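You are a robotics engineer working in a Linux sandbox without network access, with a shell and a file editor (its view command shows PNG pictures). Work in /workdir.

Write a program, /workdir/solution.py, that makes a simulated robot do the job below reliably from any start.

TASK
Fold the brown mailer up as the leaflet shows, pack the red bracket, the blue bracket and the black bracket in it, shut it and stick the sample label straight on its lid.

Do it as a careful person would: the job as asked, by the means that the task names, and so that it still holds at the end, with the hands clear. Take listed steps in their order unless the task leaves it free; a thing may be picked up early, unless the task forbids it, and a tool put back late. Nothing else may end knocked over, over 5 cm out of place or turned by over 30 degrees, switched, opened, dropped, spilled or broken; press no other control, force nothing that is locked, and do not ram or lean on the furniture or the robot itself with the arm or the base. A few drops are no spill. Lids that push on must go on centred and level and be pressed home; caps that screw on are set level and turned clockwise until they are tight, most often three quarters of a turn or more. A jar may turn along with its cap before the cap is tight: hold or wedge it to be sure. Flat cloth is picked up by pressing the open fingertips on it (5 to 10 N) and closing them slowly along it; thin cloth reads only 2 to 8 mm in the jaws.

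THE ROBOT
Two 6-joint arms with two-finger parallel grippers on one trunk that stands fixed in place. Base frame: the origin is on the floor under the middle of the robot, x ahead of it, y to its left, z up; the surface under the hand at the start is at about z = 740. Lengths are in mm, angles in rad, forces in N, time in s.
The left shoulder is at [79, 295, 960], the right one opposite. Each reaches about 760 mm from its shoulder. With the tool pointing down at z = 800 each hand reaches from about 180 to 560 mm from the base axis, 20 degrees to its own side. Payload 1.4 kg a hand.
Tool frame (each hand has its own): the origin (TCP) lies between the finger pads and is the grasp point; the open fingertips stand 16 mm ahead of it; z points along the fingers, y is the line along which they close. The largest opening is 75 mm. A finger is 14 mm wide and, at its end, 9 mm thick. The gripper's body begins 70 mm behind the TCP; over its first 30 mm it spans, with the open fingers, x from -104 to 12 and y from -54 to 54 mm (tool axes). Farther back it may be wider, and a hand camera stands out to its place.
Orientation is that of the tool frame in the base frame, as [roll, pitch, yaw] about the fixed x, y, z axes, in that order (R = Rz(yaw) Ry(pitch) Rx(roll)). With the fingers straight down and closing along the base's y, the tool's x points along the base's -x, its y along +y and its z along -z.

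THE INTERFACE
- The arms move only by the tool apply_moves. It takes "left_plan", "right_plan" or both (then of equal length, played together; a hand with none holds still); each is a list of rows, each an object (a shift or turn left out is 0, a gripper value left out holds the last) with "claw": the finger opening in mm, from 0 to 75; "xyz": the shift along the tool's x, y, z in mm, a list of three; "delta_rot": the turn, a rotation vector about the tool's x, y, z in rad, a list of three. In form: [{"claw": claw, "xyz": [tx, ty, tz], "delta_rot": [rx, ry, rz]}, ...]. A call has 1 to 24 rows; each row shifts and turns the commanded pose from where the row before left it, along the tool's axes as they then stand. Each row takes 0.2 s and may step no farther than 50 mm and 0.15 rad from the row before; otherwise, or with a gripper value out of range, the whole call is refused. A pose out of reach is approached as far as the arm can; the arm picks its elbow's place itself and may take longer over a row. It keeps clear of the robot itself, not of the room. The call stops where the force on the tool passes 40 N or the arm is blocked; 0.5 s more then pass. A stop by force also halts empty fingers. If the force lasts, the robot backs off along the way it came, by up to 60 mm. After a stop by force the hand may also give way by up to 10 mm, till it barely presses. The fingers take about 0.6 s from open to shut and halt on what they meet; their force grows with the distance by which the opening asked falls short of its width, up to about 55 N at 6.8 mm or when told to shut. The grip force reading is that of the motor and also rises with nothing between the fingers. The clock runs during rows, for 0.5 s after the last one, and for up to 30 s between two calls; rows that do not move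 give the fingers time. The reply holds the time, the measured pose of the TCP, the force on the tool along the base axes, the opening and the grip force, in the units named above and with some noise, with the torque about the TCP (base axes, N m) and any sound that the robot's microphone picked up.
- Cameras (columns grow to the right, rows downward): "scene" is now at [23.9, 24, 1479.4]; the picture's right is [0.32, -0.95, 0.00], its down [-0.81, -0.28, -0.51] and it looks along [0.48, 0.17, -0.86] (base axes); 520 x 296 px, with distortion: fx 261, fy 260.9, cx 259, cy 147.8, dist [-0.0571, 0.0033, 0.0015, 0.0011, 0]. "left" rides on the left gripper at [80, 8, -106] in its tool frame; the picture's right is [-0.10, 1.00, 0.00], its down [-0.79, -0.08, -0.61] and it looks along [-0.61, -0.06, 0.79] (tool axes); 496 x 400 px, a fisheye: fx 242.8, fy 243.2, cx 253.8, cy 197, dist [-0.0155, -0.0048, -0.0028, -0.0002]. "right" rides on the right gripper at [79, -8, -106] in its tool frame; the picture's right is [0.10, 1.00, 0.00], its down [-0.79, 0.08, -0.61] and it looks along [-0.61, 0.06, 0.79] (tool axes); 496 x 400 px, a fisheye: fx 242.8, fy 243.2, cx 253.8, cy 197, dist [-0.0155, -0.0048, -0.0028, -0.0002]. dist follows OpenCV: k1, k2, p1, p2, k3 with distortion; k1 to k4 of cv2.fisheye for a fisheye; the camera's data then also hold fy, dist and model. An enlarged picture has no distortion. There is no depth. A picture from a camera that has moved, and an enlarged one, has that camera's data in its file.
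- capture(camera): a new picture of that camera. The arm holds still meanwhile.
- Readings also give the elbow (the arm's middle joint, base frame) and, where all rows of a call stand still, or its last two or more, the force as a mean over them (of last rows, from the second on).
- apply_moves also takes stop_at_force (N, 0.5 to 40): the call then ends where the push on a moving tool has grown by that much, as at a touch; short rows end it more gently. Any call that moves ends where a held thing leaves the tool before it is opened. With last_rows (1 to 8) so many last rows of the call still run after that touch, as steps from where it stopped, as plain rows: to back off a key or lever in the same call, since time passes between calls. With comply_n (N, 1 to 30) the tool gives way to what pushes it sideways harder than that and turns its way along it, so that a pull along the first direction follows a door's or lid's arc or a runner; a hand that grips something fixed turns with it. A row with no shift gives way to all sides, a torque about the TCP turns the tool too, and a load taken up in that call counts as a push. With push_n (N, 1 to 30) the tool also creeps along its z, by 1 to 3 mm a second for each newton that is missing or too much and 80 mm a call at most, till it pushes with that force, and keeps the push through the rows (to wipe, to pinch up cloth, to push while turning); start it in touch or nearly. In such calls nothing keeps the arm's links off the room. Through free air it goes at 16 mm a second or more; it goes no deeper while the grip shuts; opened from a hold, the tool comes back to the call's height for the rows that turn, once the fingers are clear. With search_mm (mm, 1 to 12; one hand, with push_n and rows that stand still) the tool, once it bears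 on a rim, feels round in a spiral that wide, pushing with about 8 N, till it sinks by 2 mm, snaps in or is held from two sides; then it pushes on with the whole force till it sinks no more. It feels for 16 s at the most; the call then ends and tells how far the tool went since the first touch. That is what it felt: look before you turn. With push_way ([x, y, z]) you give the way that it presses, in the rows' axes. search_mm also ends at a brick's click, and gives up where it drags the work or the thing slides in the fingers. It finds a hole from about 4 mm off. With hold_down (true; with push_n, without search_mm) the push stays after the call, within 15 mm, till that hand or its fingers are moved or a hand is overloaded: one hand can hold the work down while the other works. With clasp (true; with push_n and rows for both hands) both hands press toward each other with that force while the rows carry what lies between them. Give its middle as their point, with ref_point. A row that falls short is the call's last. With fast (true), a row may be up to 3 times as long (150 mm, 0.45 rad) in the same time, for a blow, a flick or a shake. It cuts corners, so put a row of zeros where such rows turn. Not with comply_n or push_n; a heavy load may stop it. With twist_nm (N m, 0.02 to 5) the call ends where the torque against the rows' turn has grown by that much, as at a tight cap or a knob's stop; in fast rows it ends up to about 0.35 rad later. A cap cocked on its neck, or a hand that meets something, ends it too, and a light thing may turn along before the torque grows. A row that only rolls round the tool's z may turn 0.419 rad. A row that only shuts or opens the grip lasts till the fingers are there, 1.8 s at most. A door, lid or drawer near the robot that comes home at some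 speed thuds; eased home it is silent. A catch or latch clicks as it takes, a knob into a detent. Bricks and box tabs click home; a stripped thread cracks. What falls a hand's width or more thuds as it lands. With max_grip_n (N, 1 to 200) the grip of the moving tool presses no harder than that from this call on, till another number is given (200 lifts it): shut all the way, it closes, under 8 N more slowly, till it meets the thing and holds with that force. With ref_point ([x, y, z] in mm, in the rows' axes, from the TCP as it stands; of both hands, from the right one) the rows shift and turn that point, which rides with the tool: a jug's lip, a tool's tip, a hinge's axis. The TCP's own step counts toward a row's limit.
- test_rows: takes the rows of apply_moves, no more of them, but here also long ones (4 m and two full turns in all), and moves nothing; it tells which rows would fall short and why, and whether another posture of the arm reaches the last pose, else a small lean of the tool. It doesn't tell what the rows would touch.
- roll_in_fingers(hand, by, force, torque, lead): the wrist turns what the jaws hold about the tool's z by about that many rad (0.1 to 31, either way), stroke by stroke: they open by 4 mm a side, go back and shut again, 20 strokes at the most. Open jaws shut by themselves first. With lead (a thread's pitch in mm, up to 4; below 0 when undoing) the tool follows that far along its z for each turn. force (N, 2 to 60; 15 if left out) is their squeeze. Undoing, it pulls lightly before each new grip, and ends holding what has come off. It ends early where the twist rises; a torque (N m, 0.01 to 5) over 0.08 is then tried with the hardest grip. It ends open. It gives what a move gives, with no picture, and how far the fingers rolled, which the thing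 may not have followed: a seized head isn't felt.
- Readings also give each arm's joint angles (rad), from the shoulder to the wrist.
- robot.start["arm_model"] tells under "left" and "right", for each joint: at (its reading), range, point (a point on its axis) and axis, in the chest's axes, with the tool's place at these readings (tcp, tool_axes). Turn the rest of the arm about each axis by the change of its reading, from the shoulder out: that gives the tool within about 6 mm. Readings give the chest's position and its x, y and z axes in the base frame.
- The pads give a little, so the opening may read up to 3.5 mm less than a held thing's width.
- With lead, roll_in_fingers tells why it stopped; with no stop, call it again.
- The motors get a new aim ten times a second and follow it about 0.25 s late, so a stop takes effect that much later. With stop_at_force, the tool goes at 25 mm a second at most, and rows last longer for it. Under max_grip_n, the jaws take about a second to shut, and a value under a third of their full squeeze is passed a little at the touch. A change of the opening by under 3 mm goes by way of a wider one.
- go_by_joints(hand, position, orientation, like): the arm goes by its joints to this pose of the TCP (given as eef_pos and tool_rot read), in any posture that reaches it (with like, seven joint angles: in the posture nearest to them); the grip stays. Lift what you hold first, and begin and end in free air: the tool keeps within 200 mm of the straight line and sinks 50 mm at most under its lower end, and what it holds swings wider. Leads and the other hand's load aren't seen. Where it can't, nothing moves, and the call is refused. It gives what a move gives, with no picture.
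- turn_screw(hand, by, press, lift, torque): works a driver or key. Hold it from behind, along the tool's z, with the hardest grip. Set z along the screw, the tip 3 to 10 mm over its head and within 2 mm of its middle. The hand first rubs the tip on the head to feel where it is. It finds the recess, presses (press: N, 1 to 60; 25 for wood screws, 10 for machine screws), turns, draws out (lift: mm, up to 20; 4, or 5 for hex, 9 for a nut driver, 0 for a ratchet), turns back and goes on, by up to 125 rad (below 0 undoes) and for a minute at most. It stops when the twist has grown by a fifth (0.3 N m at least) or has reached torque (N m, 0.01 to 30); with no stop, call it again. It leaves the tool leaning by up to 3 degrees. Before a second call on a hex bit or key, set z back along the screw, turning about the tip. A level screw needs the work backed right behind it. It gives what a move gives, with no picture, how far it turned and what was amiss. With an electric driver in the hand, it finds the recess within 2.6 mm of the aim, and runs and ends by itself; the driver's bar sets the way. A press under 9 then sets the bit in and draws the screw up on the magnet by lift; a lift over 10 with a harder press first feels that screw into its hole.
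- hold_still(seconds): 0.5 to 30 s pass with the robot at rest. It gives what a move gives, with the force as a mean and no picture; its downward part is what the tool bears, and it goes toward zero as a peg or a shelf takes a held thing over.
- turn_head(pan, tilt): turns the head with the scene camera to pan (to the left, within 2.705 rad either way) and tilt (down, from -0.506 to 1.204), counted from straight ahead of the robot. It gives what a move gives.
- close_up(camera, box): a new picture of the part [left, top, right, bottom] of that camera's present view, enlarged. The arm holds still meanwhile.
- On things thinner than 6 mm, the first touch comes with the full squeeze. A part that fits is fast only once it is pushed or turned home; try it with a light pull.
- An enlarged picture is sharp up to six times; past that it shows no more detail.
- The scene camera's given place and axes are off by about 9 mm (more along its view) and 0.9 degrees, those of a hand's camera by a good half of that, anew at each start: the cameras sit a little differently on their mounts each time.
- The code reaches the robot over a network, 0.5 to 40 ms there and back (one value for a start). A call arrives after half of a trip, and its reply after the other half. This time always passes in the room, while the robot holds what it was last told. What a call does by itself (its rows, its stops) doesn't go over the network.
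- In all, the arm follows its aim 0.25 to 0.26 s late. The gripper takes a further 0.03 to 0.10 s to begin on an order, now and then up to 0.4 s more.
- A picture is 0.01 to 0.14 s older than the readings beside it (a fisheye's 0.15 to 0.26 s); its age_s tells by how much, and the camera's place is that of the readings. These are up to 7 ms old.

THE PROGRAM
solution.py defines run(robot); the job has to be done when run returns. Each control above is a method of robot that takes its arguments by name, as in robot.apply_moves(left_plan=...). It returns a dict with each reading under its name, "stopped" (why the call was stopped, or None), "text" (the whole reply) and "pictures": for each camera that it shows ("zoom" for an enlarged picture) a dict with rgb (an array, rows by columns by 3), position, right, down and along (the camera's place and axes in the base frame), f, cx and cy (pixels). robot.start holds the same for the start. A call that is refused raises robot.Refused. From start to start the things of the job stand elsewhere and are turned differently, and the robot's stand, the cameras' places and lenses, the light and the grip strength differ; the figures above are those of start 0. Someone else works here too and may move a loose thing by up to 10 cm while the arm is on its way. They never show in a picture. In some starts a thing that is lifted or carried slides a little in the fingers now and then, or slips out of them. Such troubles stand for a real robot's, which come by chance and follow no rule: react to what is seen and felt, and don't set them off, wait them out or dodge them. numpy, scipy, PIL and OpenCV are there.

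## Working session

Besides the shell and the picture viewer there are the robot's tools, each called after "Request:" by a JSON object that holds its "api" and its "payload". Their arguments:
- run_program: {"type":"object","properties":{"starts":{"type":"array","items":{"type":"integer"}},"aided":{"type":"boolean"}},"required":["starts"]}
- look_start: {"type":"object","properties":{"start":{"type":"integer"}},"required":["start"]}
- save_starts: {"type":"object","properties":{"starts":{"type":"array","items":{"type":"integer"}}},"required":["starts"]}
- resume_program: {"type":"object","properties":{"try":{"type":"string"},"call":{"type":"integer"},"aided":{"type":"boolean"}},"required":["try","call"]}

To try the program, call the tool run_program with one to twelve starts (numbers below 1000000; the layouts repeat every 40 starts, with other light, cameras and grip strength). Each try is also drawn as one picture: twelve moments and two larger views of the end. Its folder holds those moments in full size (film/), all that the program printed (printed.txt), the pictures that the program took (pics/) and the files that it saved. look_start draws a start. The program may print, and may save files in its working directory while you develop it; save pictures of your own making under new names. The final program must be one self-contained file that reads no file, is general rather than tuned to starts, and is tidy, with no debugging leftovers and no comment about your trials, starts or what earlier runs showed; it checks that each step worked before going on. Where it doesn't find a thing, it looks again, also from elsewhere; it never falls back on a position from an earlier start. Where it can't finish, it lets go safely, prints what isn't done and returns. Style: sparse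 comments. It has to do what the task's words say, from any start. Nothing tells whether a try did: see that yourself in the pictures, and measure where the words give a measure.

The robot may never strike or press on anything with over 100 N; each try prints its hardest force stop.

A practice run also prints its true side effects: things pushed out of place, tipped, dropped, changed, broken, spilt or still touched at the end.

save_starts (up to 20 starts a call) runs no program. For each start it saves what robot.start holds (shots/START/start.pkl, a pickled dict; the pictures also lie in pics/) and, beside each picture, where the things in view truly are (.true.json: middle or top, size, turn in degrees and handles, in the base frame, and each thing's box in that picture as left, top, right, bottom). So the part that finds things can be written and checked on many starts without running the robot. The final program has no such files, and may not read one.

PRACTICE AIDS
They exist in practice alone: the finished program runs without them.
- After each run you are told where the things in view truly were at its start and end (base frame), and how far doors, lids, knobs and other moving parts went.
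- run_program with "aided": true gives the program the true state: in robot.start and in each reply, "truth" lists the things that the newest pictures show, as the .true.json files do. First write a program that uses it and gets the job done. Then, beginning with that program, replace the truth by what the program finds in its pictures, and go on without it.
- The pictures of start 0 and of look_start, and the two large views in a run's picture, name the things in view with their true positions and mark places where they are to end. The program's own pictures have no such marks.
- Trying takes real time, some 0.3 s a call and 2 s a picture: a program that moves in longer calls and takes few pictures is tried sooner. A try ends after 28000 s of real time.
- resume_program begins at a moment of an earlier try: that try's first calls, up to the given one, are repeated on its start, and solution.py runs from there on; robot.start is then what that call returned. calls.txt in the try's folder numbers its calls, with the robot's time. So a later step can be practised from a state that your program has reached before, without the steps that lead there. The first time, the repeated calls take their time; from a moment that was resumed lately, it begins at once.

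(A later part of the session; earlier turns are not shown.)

Request:
{"api": "resume_program", "payload": {"try": "063_start6", "call": 304, "aided": true}}

```text
start 6: the program ran to its end; ended at 422 s after 43 calls; force stops 0; side effects: sample box is still touched; sample box left side is still touched; picture: runs/068_start6/film.png
truly, at the start (base frame, mm): brown mailer middle [451.0, 53.0, 741.0], turned -86.0 degrees; red bracket middle [473.0, -246.0, 758.0], turned -1.0 degrees; brown mailer inside top [455.0, 53.0, 743.0], turned -86.0 degrees; blue bracket middle [364.0, -201.0, 758.0], turned 106.0 degrees; black bracket middle [401.0, -269.0, 758.0], turned -48.0 degrees; sample label middle [614.0, -165.0, 815.0], turned -74.0 degrees; brown mailer front wall middle [367.0, 46.0, 741.0], turned to 0.0 degrees (shut 90.0, open 0.0); brown mailer right front ear middle [376.0, -68.0, 741.0], turned to -0.0 degrees (shut 90.0, open 0.0); brown mailer right inner wall middle [466.0, -134.0, 741.0], turned to 0.0 degrees (shut 90.0, open 0.0); brown mailer left front ear middle [359.0, 161.0, 741.0], turned to -0.0 degrees (shut 90.0, open 0.0); pallet bracket middle [420.0, -373.0, 762.0], turned -93.0 degrees; brown mailer right wall top middle [463.0, -102.0, 741.0], turned to 0.0 degrees (shut 90.0, open 0.0); brown mailer right outer wall middle [461.0, -70.0, 741.0], turned to -0.0 degrees (shut 90.0, open 0.0); pallet bracket middle [420.0, -427.0, 762.0], turned -90.0 degrees; brown mailer left outer wall middle [442.0, 175.0, 741.0], turned to -0.0 degrees (shut 90.0, open 0.0); pallet bracket middle [520.0, -373.0, 762.0], turned -88.0 degrees
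truly, at the end (base frame, mm): brown mailer middle [437.0, 174.0, 741.0], turned -110.0 degrees; red bracket middle [473.0, -246.0, 758.0], turned -1.0 degrees; brown mailer inside top [441.0, 172.0, 743.0], turned -110.0 degrees; blue bracket middle [364.0, -201.0, 758.0], turned 106.0 degrees; black bracket middle [401.0, -269.0, 758.0], turned -48.0 degrees; sample label middle [614.0, -165.0, 815.0], turned -74.0 degrees; brown mailer right front ear middle [370.0, 103.0, 774.0], turned to 90.5 degrees (shut 90.0, open 0.0); brown mailer right outer wall middle [396.0, 59.0, 745.0], turned to 6.5 degrees (shut 90.0, open 0.0); brown mailer left outer wall middle [479.0, 289.0, 741.0], turned to 0.0 degrees (shut 90.0, open 0.0); brown mailer right back ear middle [441.0, 70.0, 774.0], turned to 75.5 degrees (shut 90.0, open 0.0); brown mailer right inner wall middle [386.0, 31.0, 783.0], turned to 1.0 degrees (shut 90.0, open 0.0); brown mailer right wall top middle [386.0, 32.0, 752.0], turned to 81.3 degrees (shut 90.0, open 0.0); brown mailer left front ear middle [417.0, 303.0, 768.0], turned to -0.8 degrees (shut 90.0, open 0.0); brown mailer left back ear middle [535.0, 260.0, 768.0], turned to -0.6 degrees (shut 90.0, open 0.0); brown mailer left wall top middle [490.0, 319.0, 742.0], turned to 0.9 degrees (shut 90.0, open 0.0); brown mailer front wall middle [378.0, 195.0, 769.0], turned to 76.5 degrees (shut 90.0, open 0.0)
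truly, parts that move: brown mailer front wall turns from 90 (shut) to 0 (open) degrees: 0 at the start, 0 to 76.8 on the way, 76.5 at the end; brown mailer right front ear turns from 90 (shut) to 0 (open) degrees: -0 at the start, -0 to 97.8 on the way, 90.5 at the end; brown mailer right inner wall turns from 90 (shut) to 0 (open) degrees: 0 at the start, 0 to 14.6 on the way, 1 at the end; brown mailer left front ear turns from 90 (shut) to 0 (open) degrees: -0 at the start, -0.8 to -0 on the way, -0.8 at the end; brown mailer right wall top turns from 90 (shut) to 0 (open) degrees: 0 at the start, 0 to 142.5 on the way, 81.3 at the end; brown mailer right outer wall turns from 90 (shut) to 0 (open) degrees: -0 at the start, -0 to 30.3 on the way, 6.5 at the end; brown mailer left outer wall turns from 90 (shut) to 0 (open) degrees: -0 at the start, -0 to -0 on the way, 0 at the end; brown mailer left back ear turns from 90 (shut) to 0 (open) degrees: -0.6 at the start, -0.6 to -0.6 on the way, -0.6 at the end
 168,82 #315 [179.  -1.  87.] w0 g42 (439 175 -110 t0) front=77 back=74 ro=30 rt=17 ri=14 rfe=93 rbe=75
      err [11.  7.  2.]
 166,72 #317 [164.  -1.  81.] w0 g41 (439 175 -110 t0) front=77 back=74 ro=16 rt=52 ri=15 rfe=93 rbe=75
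      err [-2.  7.  6.]
 166,58 #319 [157.  -1.  70.] w0 g42 (439 175 -110 t0) front=77 back=74 ro=6 rt=72 ri=13 rfe=94 rbe=75
      err [-8.  7.  9.]
 162,44 #321 [146.  -0.  62.] w0 g42 (439 175 -110 t0) front=77 back=74 rt=89 ri=12 rfe=94 rbe=75
      err [-15.   8.  15.]
 150,34 #323 [132.   0.  57.] w0 g42 (439 175 -110 t0) front=77 back=74 rt=103 ri=12 rfe=94 rbe=75
      err [-18.   8.  21.]
 135,32 #325 [122.  -1.  52.] w0 g42 (439 175 -110 t0) front=77 back=74 ro=4 rt=113 ri=10 rfe=94 rbe=75
      err [-13.   6.  17.]
 118,37 #327 [107.  -2.  54.] w0 g42 (439 175 -110 t0) front=77 back=74 ro=16 rt=118 ri=10 rfe=94 rbe=85
      err [-11.   6.  15.]
 101,41 #329 [94. -4. 54.] w0 g41 (439 175 -110 t0) front=77 back=74 ro=20 rt=127 ri=8 rfe=98 rbe=97
      err [-7.  4. 11.]
STATE up call 329
 98,42  #331 [80. -7. 64.] w25 g0 (439 175 -110 t0) front=77 back=74 ro=16 rt=131 ri=8 rfe=94 rbe=93
      err [-9.  3. 11.]
 97,42  #333 [75. -9. 67.] w46 g1 (439 175 -110 t0) front=77 back=74 ro=11 rt=134 ri=8 rfe=94 rbe=90
      err [-6.  4.  7.]
 97,42  #335 [ 69. -10.  56.] w46 g0 (439 175 -110 t0) front=77 back=74 ro=10 rt=136 ri=7 rfe=94 rbe=89
      err [-8.  2.  2.]
 97,36  #337 [66. -8. 42.] w42 g0 (439 175 -110 t0) front=77 back=74 ro=6 rt=142 ri=7 rfe=94 rbe=91
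      err [-9.  2.  0.]
 97,25  #339 [79. -7. 28.] w30 g0 (439 175 -110 t0) front=77 back=74 rt=123 ri=4 rfe=94 rbe=76
      err [-2.  1.  0.]
 97,20  #341 [ 88. -11.  23.] w18 g0 (439 175 -110 t0) front=77 back=74 ro=6 rt=81 rfe=94 rbe=72
      err [ 0. -2.  0.]
 clamp  #344 [ 90. -13.  23.] w2 g54 (439 175 -110 t0) front=76 back=74 ro=6 rt=81 rfe=90 rbe=76
STATE clamp call 344
 open   #347 [ 90. -12.  23.] w30 g0 (439 175 -110 t0) front=76 back=74 ro=6 rt=81 rfe=90 rbe=76
```

```bash
cd /workdir && ls src exp && wc -l src/* exp/*
```

```text
exp:
dev.py
e10.py
e11.py
e12.py
e13.py
e14.py
e15.py
e16.py
e17.py
e18.py
e19.py
e2.py
e20.py
e21.py
e22.py
e23.py
e24.py
e25.py
e26.py
e27.py
e28.py
e29.py
e3.py
e30.py
e31.py
e4.py
e5.py
e6.py
e7.py
e8.py
e9.py
guard.py
lib.py
off.py

src:
a_base.py
b_rig.py
c_box.py
d_see.py
e_cal.py
f_plan.py
g_weave.py
  245 src/a_base.py
  136 src/b_rig.py
  138 src/c_box.py
  144 src/d_see.py
  142 src/e_cal.py
   84 src/f_plan.py
   94 src/g_weave.py
   53 exp/dev.py
   33 exp/e10.py
   29 exp/e11.py
   24 exp/e12.py
   23 exp/e13.py
   14 exp/e14.py
   11 exp/e15.py
   16 exp/e16.py
   34 exp/e17.py
   28 exp/e18.py
   44 exp/e19.py
   31 exp/e2.py
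   34 exp/e20.py
   43 exp/e21.py
   24 exp/e22.py
   24 exp/e23.py
   19 exp/e24.py
   16 exp/e25.py
   15 exp/e26.py
   16 exp/e27.py
   11 exp/e28.py
   14 exp/e29.py
   14 exp/e3.py
   13 exp/e30.py
   14 exp/e31.py
    9 exp/e4.py
   26 exp/e5.py
   18 exp/e6.py
   33 exp/e7.py
   29 exp/e8.py
   15 exp/e9.py
    2 exp/guard.py
   71 exp/lib.py
   20 exp/off.py
 1803 total
```

```bash
cd /workdir && cat src/a_base.py src/b_rig.py src/c_box.py
```

```text
import cv2
import numpy as np
from scipy.ndimage import map_coordinates
from scipy.optimize import least_squares
from scipy.spatial import ConvexHull
from scipy.spatial.transform import Rotation

TABLE = 740.0
HANDS = ("left", "right")
X, Y, Z = np.eye(3)
rad = np.radians


class Failed(Exception):
    pass


def vec(*a):
    return np.array(a, float)


def unit(v):
    v = np.asarray(v, float)
    return v / np.linalg.norm(v, axis=-1, keepdims=True)


def dot(a, b):
    return (a * b).sum(-1)


def rot(v):
    x, y, z = v
    a = (x * x + y * y + z * z) ** 0.5
    if a < 1e-12:
        return np.eye(3)
    k = np.array([[0, -z, y], [z, 0, -x], [-y, x, 0]]) / a
    return np.eye(3) + np.sin(a) * k + (1 - np.cos(a)) * k @ k


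def rotvec(r):
    return Rotation.from_matrix(r).as_rotvec()


def frame(r=np.eye(3), p=(0, 0, 0)):
    t = np.eye(4)
    t[:3, :3], t[:3, 3] = r, p
    return t


def inv(t):
    return frame(t[:3, :3].T, -t[:3, :3].T @ t[:3, 3])


def at(t, p):
    return np.asarray(p, float) @ t[:3, :3].T + t[:3, 3]


def nudge(x):
    return frame(rot(x[3:6]), x[:3])


def hinge(point, axis, angle):
    r = rot(np.asarray(axis, float) * angle)
    return frame(r, point - r @ point)


def flat(x, y, yaw, z=TABLE):
    return frame(rot(Z * yaw), (x, y, z))


def yaw_of(t):
    return np.arctan2(t[1, 0], t[0, 0])


def wrap(a, period=2 * np.pi):
    return (a + period / 2) % period - period / 2


def blend(a, b, s):
    turn = rot(s * rotvec(b[:3, :3] @ a[:3, :3].T))
    return frame(turn @ a[:3, :3], (1 - s) * a[:3, 3] + s * b[:3, 3])


def gap(a, b):
    return np.linalg.norm(a[:3, 3] - b[:3, 3]), np.linalg.norm(rotvec(a[:3, :3].T @ b[:3, :3]))


def shifted(t, d):
    return frame(t[:3, :3], t[:3, 3] + d)


def read_pose(reply, hand):
    r = Rotation.from_euler("xyz", reply[hand + "_tool_rot"]).as_matrix()
    return frame(r, reply[hand + "_eef_pos"])


# ---------------------------------------------------------------- arms

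WRIST = vec(-44, 0, -166.3)
JOINTS = [0, 1, 3, 4, 5, 6]
MASSES = vec(0, 1.4, 1.0, 0.45, 0.4, 0.7)
GIVE = vec(0, 0.00075, 0.0003, 0.0055, 0.007, 0)  # unread bending, rad per N m
SOFT = 1 / vec(80, 80, 80, 10.5, 10, 10)  # the motors' yield, rad per N m
DRAG = vec(2.5, 7, 4, 4, 6, 4.5) / 1000  # how far friction makes each joint trail, rad
TIP = vec(1, 0, 16)


class Arm:
    """Kinematics. `error` holds the joints' offsets from their readings, then the shoulder's misplacement."""

    def __init__(self, hand, start):
        model = start["arm_model"][hand]
        chest = np.array(start["chest position"], float)
        self.hand = hand
        self.side = 1 if hand == "left" else -1
        self.points = np.array(model["point"])[JOINTS] + chest
        self.axes = unit(np.array(model["axis"])[JOINTS])
        self.zero = np.array(model["at"])[JOINTS]
        self.limits = np.array(model["range"])[JOINTS]
        axes = Rotation.from_matrix(np.array(model["tool_axes"]).T).as_matrix()
        self.tool = frame(axes, model["tcp"] + chest)
        self.error = np.zeros(11)
        self.command = read_pose(start, hand)
        self.synced = True
        self.claw = 75.0
        self.bias = np.zeros(6)
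        self.note(start)
        self.forget()

    def forget(self):
        """Takes where the arm is for where it should be."""
        self.aim, self.want, self.trend, self.push = self.pose, self.q, np.zeros(6), np.zeros(3)

    def note(self, reply):
        self.q = np.array(reply[self.hand + "_joint angles"])[JOINTS]
        self.read = read_pose(reply, self.hand)
        self.force = np.array(reply[self.hand + "_wrist_force"])
        self.width = reply[self.hand + "_width"]

    def links(self, q):
        t, out = np.eye(4), []
        for p, a, d in zip(self.points, self.axes, q - self.zero):
            t = t @ hinge(p, a, d)
            out.append(t)
        return out

    def fk(self, q):
        return self.links(q)[-1] @ self.tool

    def ik(self, goal):
        """Joint angles for one pose or a stack of them; nan beyond reach."""
        x, y, z, p = np.moveaxis(goal[..., :3, :], -1, 0)
        wrist = p + WRIST[0] * x + WRIST[2] * z - self.points[0] * (1, 1, 0) - self.points[1] * Z
        bearing = np.arctan2(wrist[..., 1], wrist[..., 0])
        out = np.stack([np.cos(bearing), np.sin(bearing), 0 * bearing], -1)
        pitch = np.arctan2(dot(z, out), z[..., 2]) % (2 * np.pi)
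        r, h = dot(wrist, out) - 20 - 74 * np.sin(pitch), wrist[..., 2] - 74 * np.cos(pitch)
        upper, fore, crook = 264.0, np.hypot(60, 245), np.arctan2(60, 245)
        with np.errstate(invalid="ignore"):
            elbow = np.arccos((r * r + h * h - upper ** 2 - fore ** 2) / (2 * upper * fore))
        shoulder = np.arctan2(r, h) - np.arctan2(fore * np.sin(elbow), upper + fore * np.cos(elbow))
        across = np.cos(pitch)[..., None] * out - np.sin(pitch)[..., None] * Z
        return np.stack([-self.side * bearing, shoulder, elbow + crook, pitch - shoulder - elbow - crook,
                         np.arccos(np.clip(-self.side * dot(z, np.cross(Z, out)), -1, 1)),
                         self.side * np.arctan2(dot(y, across), dot(x, across))], -1)

    def margin(self, q):
        return np.nan_to_num(np.minimum(q - self.limits[:, 0], self.limits[:, 1] - q).min(-1), nan=-1)

    def sag(self, q):
        links = self.links(q)
        p = np.array([at(l, p) for l, p in zip(links, self.points)])
        axes = np.array([l[:3, :3] @ a for l, a in zip(links, self.axes)])
        centres = np.array([p[0], (p[1] + p[2]) / 2, (p[2] + p[3]) / 2, p[4], p[5],
                            at(links[-1] @ self.tool, (-40, 0, -90))])
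        moments = np.cumsum((MASSES[:, None] * centres)[::-1], 0)[::-1] - np.cumsum(MASSES[::-1])[::-1, None] * p
        return GIVE * 9.81e-3 * (moments[:, 0] * axes[:, 1] - moments[:, 1] * axes[:, 0])

    def shoulder(self, error):
        return frame(p=error[6:9]) @ hinge(self.points[0], (error[9], error[10], 0), 1)

    def truly(self, q, error=None, sag=None):
        error = self.error if error is None else error
        return self.shoulder(error) @ self.fk(q + error[:6] + (self.sag(q) if sag is None else sag))

    def solve(self, goal):
        """Joint readings that put the tool truly at goal."""
        q = self.ik(inv(self.shoulder(self.error)) @ goal)
        return q - self.error[:6] - (self.sag(q) if q.ndim == 1 else 0)

    def reaches(self, goal, margin=0.04):
        return self.margin(self.solve(goal)) > margin

    def torques(self, q, force):
        links = self.links(q)
        tip = at(links[-1] @ self.tool, TIP)
        return np.array([l[:3, :3] @ a @ np.cross(tip - at(l, p), force)
                         for l, a, p in zip(links, self.axes, self.points)]) / 1000

    def order(self, goal, push):
        """The next pose to command so that the tool is at goal while its tips press with push (N)."""
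        q = self.solve(goal)
        if self.margin(q) < 0:
            raise Failed("a pose is out of the %s arm's reach" % self.hand)
        self.trend = np.clip(self.trend + (q - self.want) / 0.004, -1, 1)
        self.aim, self.want, self.push = goal, q, push
        q = q + DRAG * self.trend - self.bias + (SOFT * self.torques(q, push) if push.any() else 0)
        return self.fk(np.clip(q, *self.limits.T))

    @property
    def pose(self):
        return self.truly(self.q)


# ---------------------------------------------------------------- cameras

def camera_pose(pic):
    axes = np.column_stack([pic["right"], pic["down"], pic["along"]])
    return frame(Rotation.from_matrix(axes).as_matrix(), pic["position"])


def pixels(pic, q):
    x, y, z = q[..., 0], q[..., 1], q[..., 2]
    if pic.get("model") == "fisheye":
        r = np.hypot(x, y) + 1e-9
        th = np.arctan2(r, z)
        s = th * np.polyval(np.r_[pic["dist"][::-1], 1], th * th) / r
        u, v = x * s, y * s
    else:
        u, v = x / np.maximum(z, 1), y / np.maximum(z, 1)
        if pic.get("model") == "radial":
            k1, k2, p1, p2, k3 = pic["dist"]
            r2 = np.minimum(u * u + v * v, 3)
            s = 1 + r2 * (k1 + r2 * (k2 + r2 * k3))
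            u, v = (u * s + 2 * p1 * u * v + p2 * (r2 + 2 * u * u),
                    v * s + p1 * (r2 + 2 * v * v) + 2 * p2 * u * v)
    return np.stack([pic["cx"] + pic["f"] * u, pic["cy"] + pic.get("fy", pic["f"]) * v], -1)


def project(pic, cam, points):
    return pixels(pic, at(inv(cam), points))


def sample(image, uv):
    return map_coordinates(image, [uv[..., 1], uv[..., 0]], order=1, cval=np.nan)


# ---------------------------------------------------------------- the robot

DOWN = np.diag([-1.0, 1.0, -1.0])


class Eye:
    """What a camera's true mount (error[:6]) and lens (error[6:9]) have beyond the given ones."""

    def __init__(self, pic):
        self.pic = {k: v for k, v in pic.items() if k != "rgb"}
        self.tone = bench_tone(pic)
        self.nominal = np.eye(4)
        self.error = np.zeros(9)
        self.tips = [None, None]

    def corrected(self, pic, error=None):
        scale, du, dv = (self.error if error is None else error)[6:9]
        zoom = pic["f"] / self.pic["f"]
        return dict(pic, f=pic["f"] * (1 + scale), fy=pic.get("fy", pic["f"]) * (1 + scale),
                    cx=pic["cx"] + du * zoom, cy=pic["cy"] + dv * zoom)


class Rig:
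    """Moves both hands along true poses and keeps track of what they were told."""

    def __init__(self, robot):
        self.robot = robot
        self.arms = {h: Arm(h, robot.start) for h in HANDS}
        self.last = robot.start
        self.eyes = {name: Eye(pic) for name, pic in robot.start["pictures"].items()}
        for hand, arm in self.arms.items():
            self.eyes[hand].nominal = inv(arm.fk(arm.q)) @ camera_pose(robot.start["pictures"][hand])

    def __getitem__(self, hand):
        return self.arms[hand]

    def call(self, name, **args):
        reply = getattr(self.robot, name)(**args)
        if "left_eef_pos" in reply:
            self.last = reply
            for arm in self.arms.values():
                arm.note(reply)
        return reply

    def play(self, paths, **options):
        """paths: hand -> [(commanded pose, opening)], one row each. Returns why it stopped."""
        count = max(len(p) for p in paths.values())
        for first in range(0, count, 24):
            plans, ends = {}, {}
            for hand, path in paths.items():
                here, rows = self[hand].command, []
                for k in range(first, min(first + 24, count)):
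                    pose, claw = path[min(k, len(path) - 1)]
                    step = inv(here) @ pose
                    shift, turn = step[:3, 3].round(1), rotvec(step[:3, :3]).round(3)
                    rows.append({"xyz": shift.tolist(), "delta_rot": turn.tolist(),
                                 "claw": float(np.clip(claw, 0, 75))})
                    here = here @ frame(rot(turn), shift)
                plans[hand + "_plan"], ends[hand] = rows, (here, claw)
            reply = self.call("apply_moves", **plans, **options)
            short = [hand for hand in ends if hand + " hand out of reach" in reply["text"]]
            for hand, (pose, claw) in ends.items():
                arm = self[hand]
                arm.command, arm.claw = pose, claw
                if reply["stopped"] or hand in short:
                    arm.command, arm.synced = arm.read, False
                    arm.forget()
            if reply["stopped"] or short:
                return reply["stopped"] or "out of reach"
        return None

    def move(self, step=25.0, turn=0.12, rest=0, options=None, **ways):
        """ways: hand -> leg or legs; a leg is a true pose, or (pose, opening), or (pose, opening, push)."""
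        ways = {h: w if isinstance(w, list) else [w] for h, w in ways.items()}
        paths = {h: [] for h in ways}
        here = {h: (self[h].aim, self[h].claw, self[h].push) for h in ways}
        for k in range(max(map(len, ways.values()))):
            goals = {}
            for hand, way in ways.items():
                leg = way[min(k, len(way) - 1)]
                leg = leg if isinstance(leg, tuple) else (leg,)
                goals[hand] = leg + (None, here[hand][1], np.zeros(3))[len(leg):]
            count = int(np.ceil(max(max(*np.divide(gap(here[h][0], goals[h][0]), (step, turn)), 1,
                                        np.linalg.norm(goals[h][2] - here[h][2]) / 4) for h in ways)))
            for hand in ways:
                (a, ca, fa), (b, cb, fb) = here[hand], goals[hand]
                paths[hand] += [(self[hand].order(blend(a, b, s), fa + s * (fb - fa)), ca + s * (cb - ca))
                                for s in np.arange(1, count + 1) / count]
            here = goals
        for path in paths.values():
            path += [path[-1]] * rest
        return self.play(paths, **(options or {}))

    def settle(self, hand):
        """After a move through free air: allows for where the arm has come to rest."""
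        arm = self[hand]
        arm.bias = np.clip(arm.bias + 0.8 * (arm.q - arm.want), -0.025, 0.025)

    def jump(self, hand, pose):
        arm = self[hand]
        q = arm.solve(pose)
        order = arm.fk(q)
        self.call("go_by_joints", hand=hand, position=order[:3, 3].tolist(),
                  orientation=Rotation.from_matrix(order[:3, :3]).as_euler("xyz").tolist(),
                  like=np.insert(q, 2, 0).tolist())
        arm.command, arm.synced, arm.bias = order, True, np.zeros(6)
        arm.forget()

    def grip(self, rest=0, options=None, **claws):
        return self.play({h: [(self[h].command, c)] * (1 + rest) for h, c in claws.items()}, **(options or {}))

    def look(self, camera, box=None):
        if box is None:
            pic = self.call("capture", camera=camera)["pictures"][camera]
        else:
            pic = self.call("close_up", camera=camera, box=[int(b) for b in box])["pictures"]["zoom"]
        eye = self.eyes[camera]
        base = camera_pose(pic) if camera == "scene" else self[camera].pose @ eye.nominal
        view = View(eye.corrected(pic), base @ nudge(eye.error), eye.tone)
        view.raw = pic
        return view


def heading(angle):
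    return vec(np.cos(angle), np.sin(angle), 0)


def attitude(camera, toward=0, tilt=0):
    """Fingers down with the camera standing out to one bearing, then pointed toward another (degrees)."""
    return rot(np.cross(-Z, heading(rad(toward))) * rad(tilt)) @ rot(Z * rad(camera - 180)) @ DOWN


def tip_at(r, point, tip=TIP):
    return frame(r, point - r @ tip)


# ---------------------------------------------------------------- the mailer

CARD = 3.0
MID = CARD / 2
WALL_X, WALL_Y, EAR_X, WING_X = 93.4, 56.6, 90.2, 82.6
TOP_X, INNER_X, END_X = 151.4, 158.2, 213.8
LID_Y, TUCK_Y, END_Y = 114.5, 224.6, 277.0
SIDES = {"left": -1, "right": 1}


def both(half):
    return np.array(half + [(-x, y) for x, y in half[::-1] if x], float)


class Panel:
    """One stiff piece of the blank. Its frame sits on its crease, with x pointing across it and z inward."""

    def __init__(self, parent, origin, bearing, outline):
        self.parent = parent
        self.seat = flat(*origin, rad(bearing), MID)
        outline = np.array(outline, float)
        area = np.sum(outline[:, 0] * np.roll(outline[:, 1], -1) - outline[:, 1] * np.roll(outline[:, 0], -1))
        outline = outline if area > 0 else outline[::-1]
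        self.outline = at(inv(self.seat), np.c_[outline, np.full(len(outline), MID)])
        self.length = self.outline[:, 0].max()
        corners = self.outline[:, :2].astype(np.float32)
        grid = np.mgrid[8:self.length:14, -98:99:14].reshape(2, -1).T
        inside = [p for p in grid if cv2.pointPolygonTest(corners, tuple(map(float, p)), True) > 3]
        rim = [a + (b - a) * s for a, b in zip(corners, np.roll(corners, -1, 0))
               for s in np.arange(0, 1, 1 / np.ceil(np.linalg.norm(b - a) / 8))]
        self.points = np.pad(np.array(rim + inside), ((0, 0), (0, 1)))


def cut_panels():
    notch = [(0, -103.3), (5.5, -104.8), (9.5, -108.8), (11, -114.3)]
    ear = vec((90.2, 60), (138, 60), (142, 64), (142, 96.8), (117.5, 110.8), (90.2, 112.5))
    wing = vec((82.6, 117.7), (92.3, 119.2), (102.6, 125.6), (114.7, 138.7), (130.8, 164.3), (130.8, 201.2),
               (82.6, 217.6))
    tuck = [(77.1, TUCK_Y), (77.1, 253), (76.1, 260.7), (72.2, 268.4), (64.7, 274.5), (54.5, END_Y)]
    inner = [(53.9, INNER_X), (50.8, END_X), (41, END_X), (39.5, 216.5), (20, 216.5), (18.5, END_X)]
    panels = {
        "base": Panel(None, (0, 0), 0, both([(WALL_X, -WALL_Y), (WALL_X, WALL_Y)])),
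        "front": Panel("base", (0, -WALL_Y), -90, both(notch + [(EAR_X, -114.3), (EAR_X, -WALL_Y)])),
        "back": Panel("base", (0, WALL_Y), 90, both([(EAR_X, WALL_Y), (EAR_X, LID_Y)])),
        "lid": Panel("back", (0, LID_Y), 90, both([(WING_X, LID_Y), (WING_X, TUCK_Y)])),
        "tuck": Panel("lid", (0, TUCK_Y), 90, both(tuck))}
    for side, s in SIDES.items():
        bearing = 90 - 90 * s
        for name, parent, x, half in (("outer", "base", WALL_X, [(58.2, WALL_X), (58.2, TOP_X)]),
                                      ("top", side + " outer", TOP_X, [(53.9, TOP_X), (53.9, INNER_X)]),
                                      ("inner", side + " top", INNER_X, inner)):
            panels[side + " " + name] = Panel(parent, (s * x, 0), bearing, both(half)[:, ::-1] * (s, 1))
        panels[side + " front ear"] = Panel("front", (s * EAR_X, -80), bearing, ear * (s, -1))
        panels[side + " back ear"] = Panel("back", (s * EAR_X, 80), bearing, ear * (s, 1))
        panels[side + " wing"] = Panel("lid", (s * WING_X, 182), bearing, wing * (s, 1))
    return panels


PANELS = cut_panels()


def folded(degrees):
    return frame(rot(-Y * rad(degrees)))


class Box:
    """Where the mailer's base lies and how far each crease is folded, in degrees."""

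    def __init__(self, pose, angles=None):
        self.pose = pose
        self.angles = dict(dict.fromkeys(list(PANELS)[1:], 0.0), **(angles or {}))

    def crease(self, name):
        """The panel's frame as it would be with its crease flat."""
        panel = PANELS[name]
        if panel.parent is None:
            return self.pose @ panel.seat
        return self.frame(panel.parent) @ inv(PANELS[panel.parent].seat) @ panel.seat

    def frame(self, name):
        return self.crease(name) @ folded(self.angles.get(name, 0))

    def bent(self, angles):
        return Box(self.pose, dict(self.angles, **angles))

    def moved(self, pose):
        return Box(pose, self.angles)

    def cloud(self, names=PANELS):
        return np.concatenate([at(self.frame(name), PANELS[name].points) for name in names])

    def raised(self, but=()):
        points = self.cloud([name for name in PANELS if name not in but])
        return points[points[:, 2] > self.pose[2, 3] + 12]


# ---------------------------------------------------------------- the hand's bulk

class Block:
    """A convex piece of the hand, from its rectangular sections (z, x from, x to, y from, y to)."""

    def __init__(self, *sections):
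        self.corners = np.array([(x, y, z) for z, x0, x1, y0, y1 in sections for x in (x0, x1) for y in (y0, y1)], float)
        self.faces = np.unique(ConvexHull(self.corners).equations.round(5), axis=0).astype(np.float32)

    def distance(self, points):
        return (points @ self.faces[:, :3].T + self.faces[:, 3]).max(-1)


FINGER = [Block((16, -6, 8, 0, 9), (0, -22, 8, 0, 10), (-32, -56, 8, 0, 17)),
          Block((-32, -56, 8, 0, 17), (-50, -90, 8, 0, 26), (-66, -90, 8, 0, 28))]
BODY = [Block((-58, -92, 10, -44, 44), (-70, -104, 12, -54, 54), (-100, -104, 12, -56, 56), (-126, -100, 10, -56, 56)),
        Block((-96, 0, 100, -28, 28), (-140, 0, 108, -28, 28)),
        Block((-120, -80, -8, -36, 36), (-205, -84, -4, -40, 40))]


def hand_corners(claw):
    finger = np.concatenate([b.corners for b in FINGER]) + Y * claw / 2
    return np.concatenate([finger, finger * (1, -1, 1)] + [b.corners for b in BODY])


def room(pose, claw, cloud, fingers=True):
    """How far the hand stays from these points."""
    points = at(inv(pose), cloud)
    found = [b.distance(points).min() for b in BODY]
    if fingers:
        points[:, 1] = np.abs(points[:, 1]) - claw / 2
        found += [b.distance(points).min() for b in FINGER]
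    return min(found)


def gripping(box, name, point, slant=0, flip=False):
    """The tool's pose with its tips closed on a point of a panel, slanted in its plane toward its y."""
    z = -vec(np.cos(rad(slant)), np.sin(rad(slant)), 0)
    y = -Z if flip else Z
    return box.frame(name) @ tip_at(np.c_[np.cross(y, z), y, z], vec(*point, 0))
```

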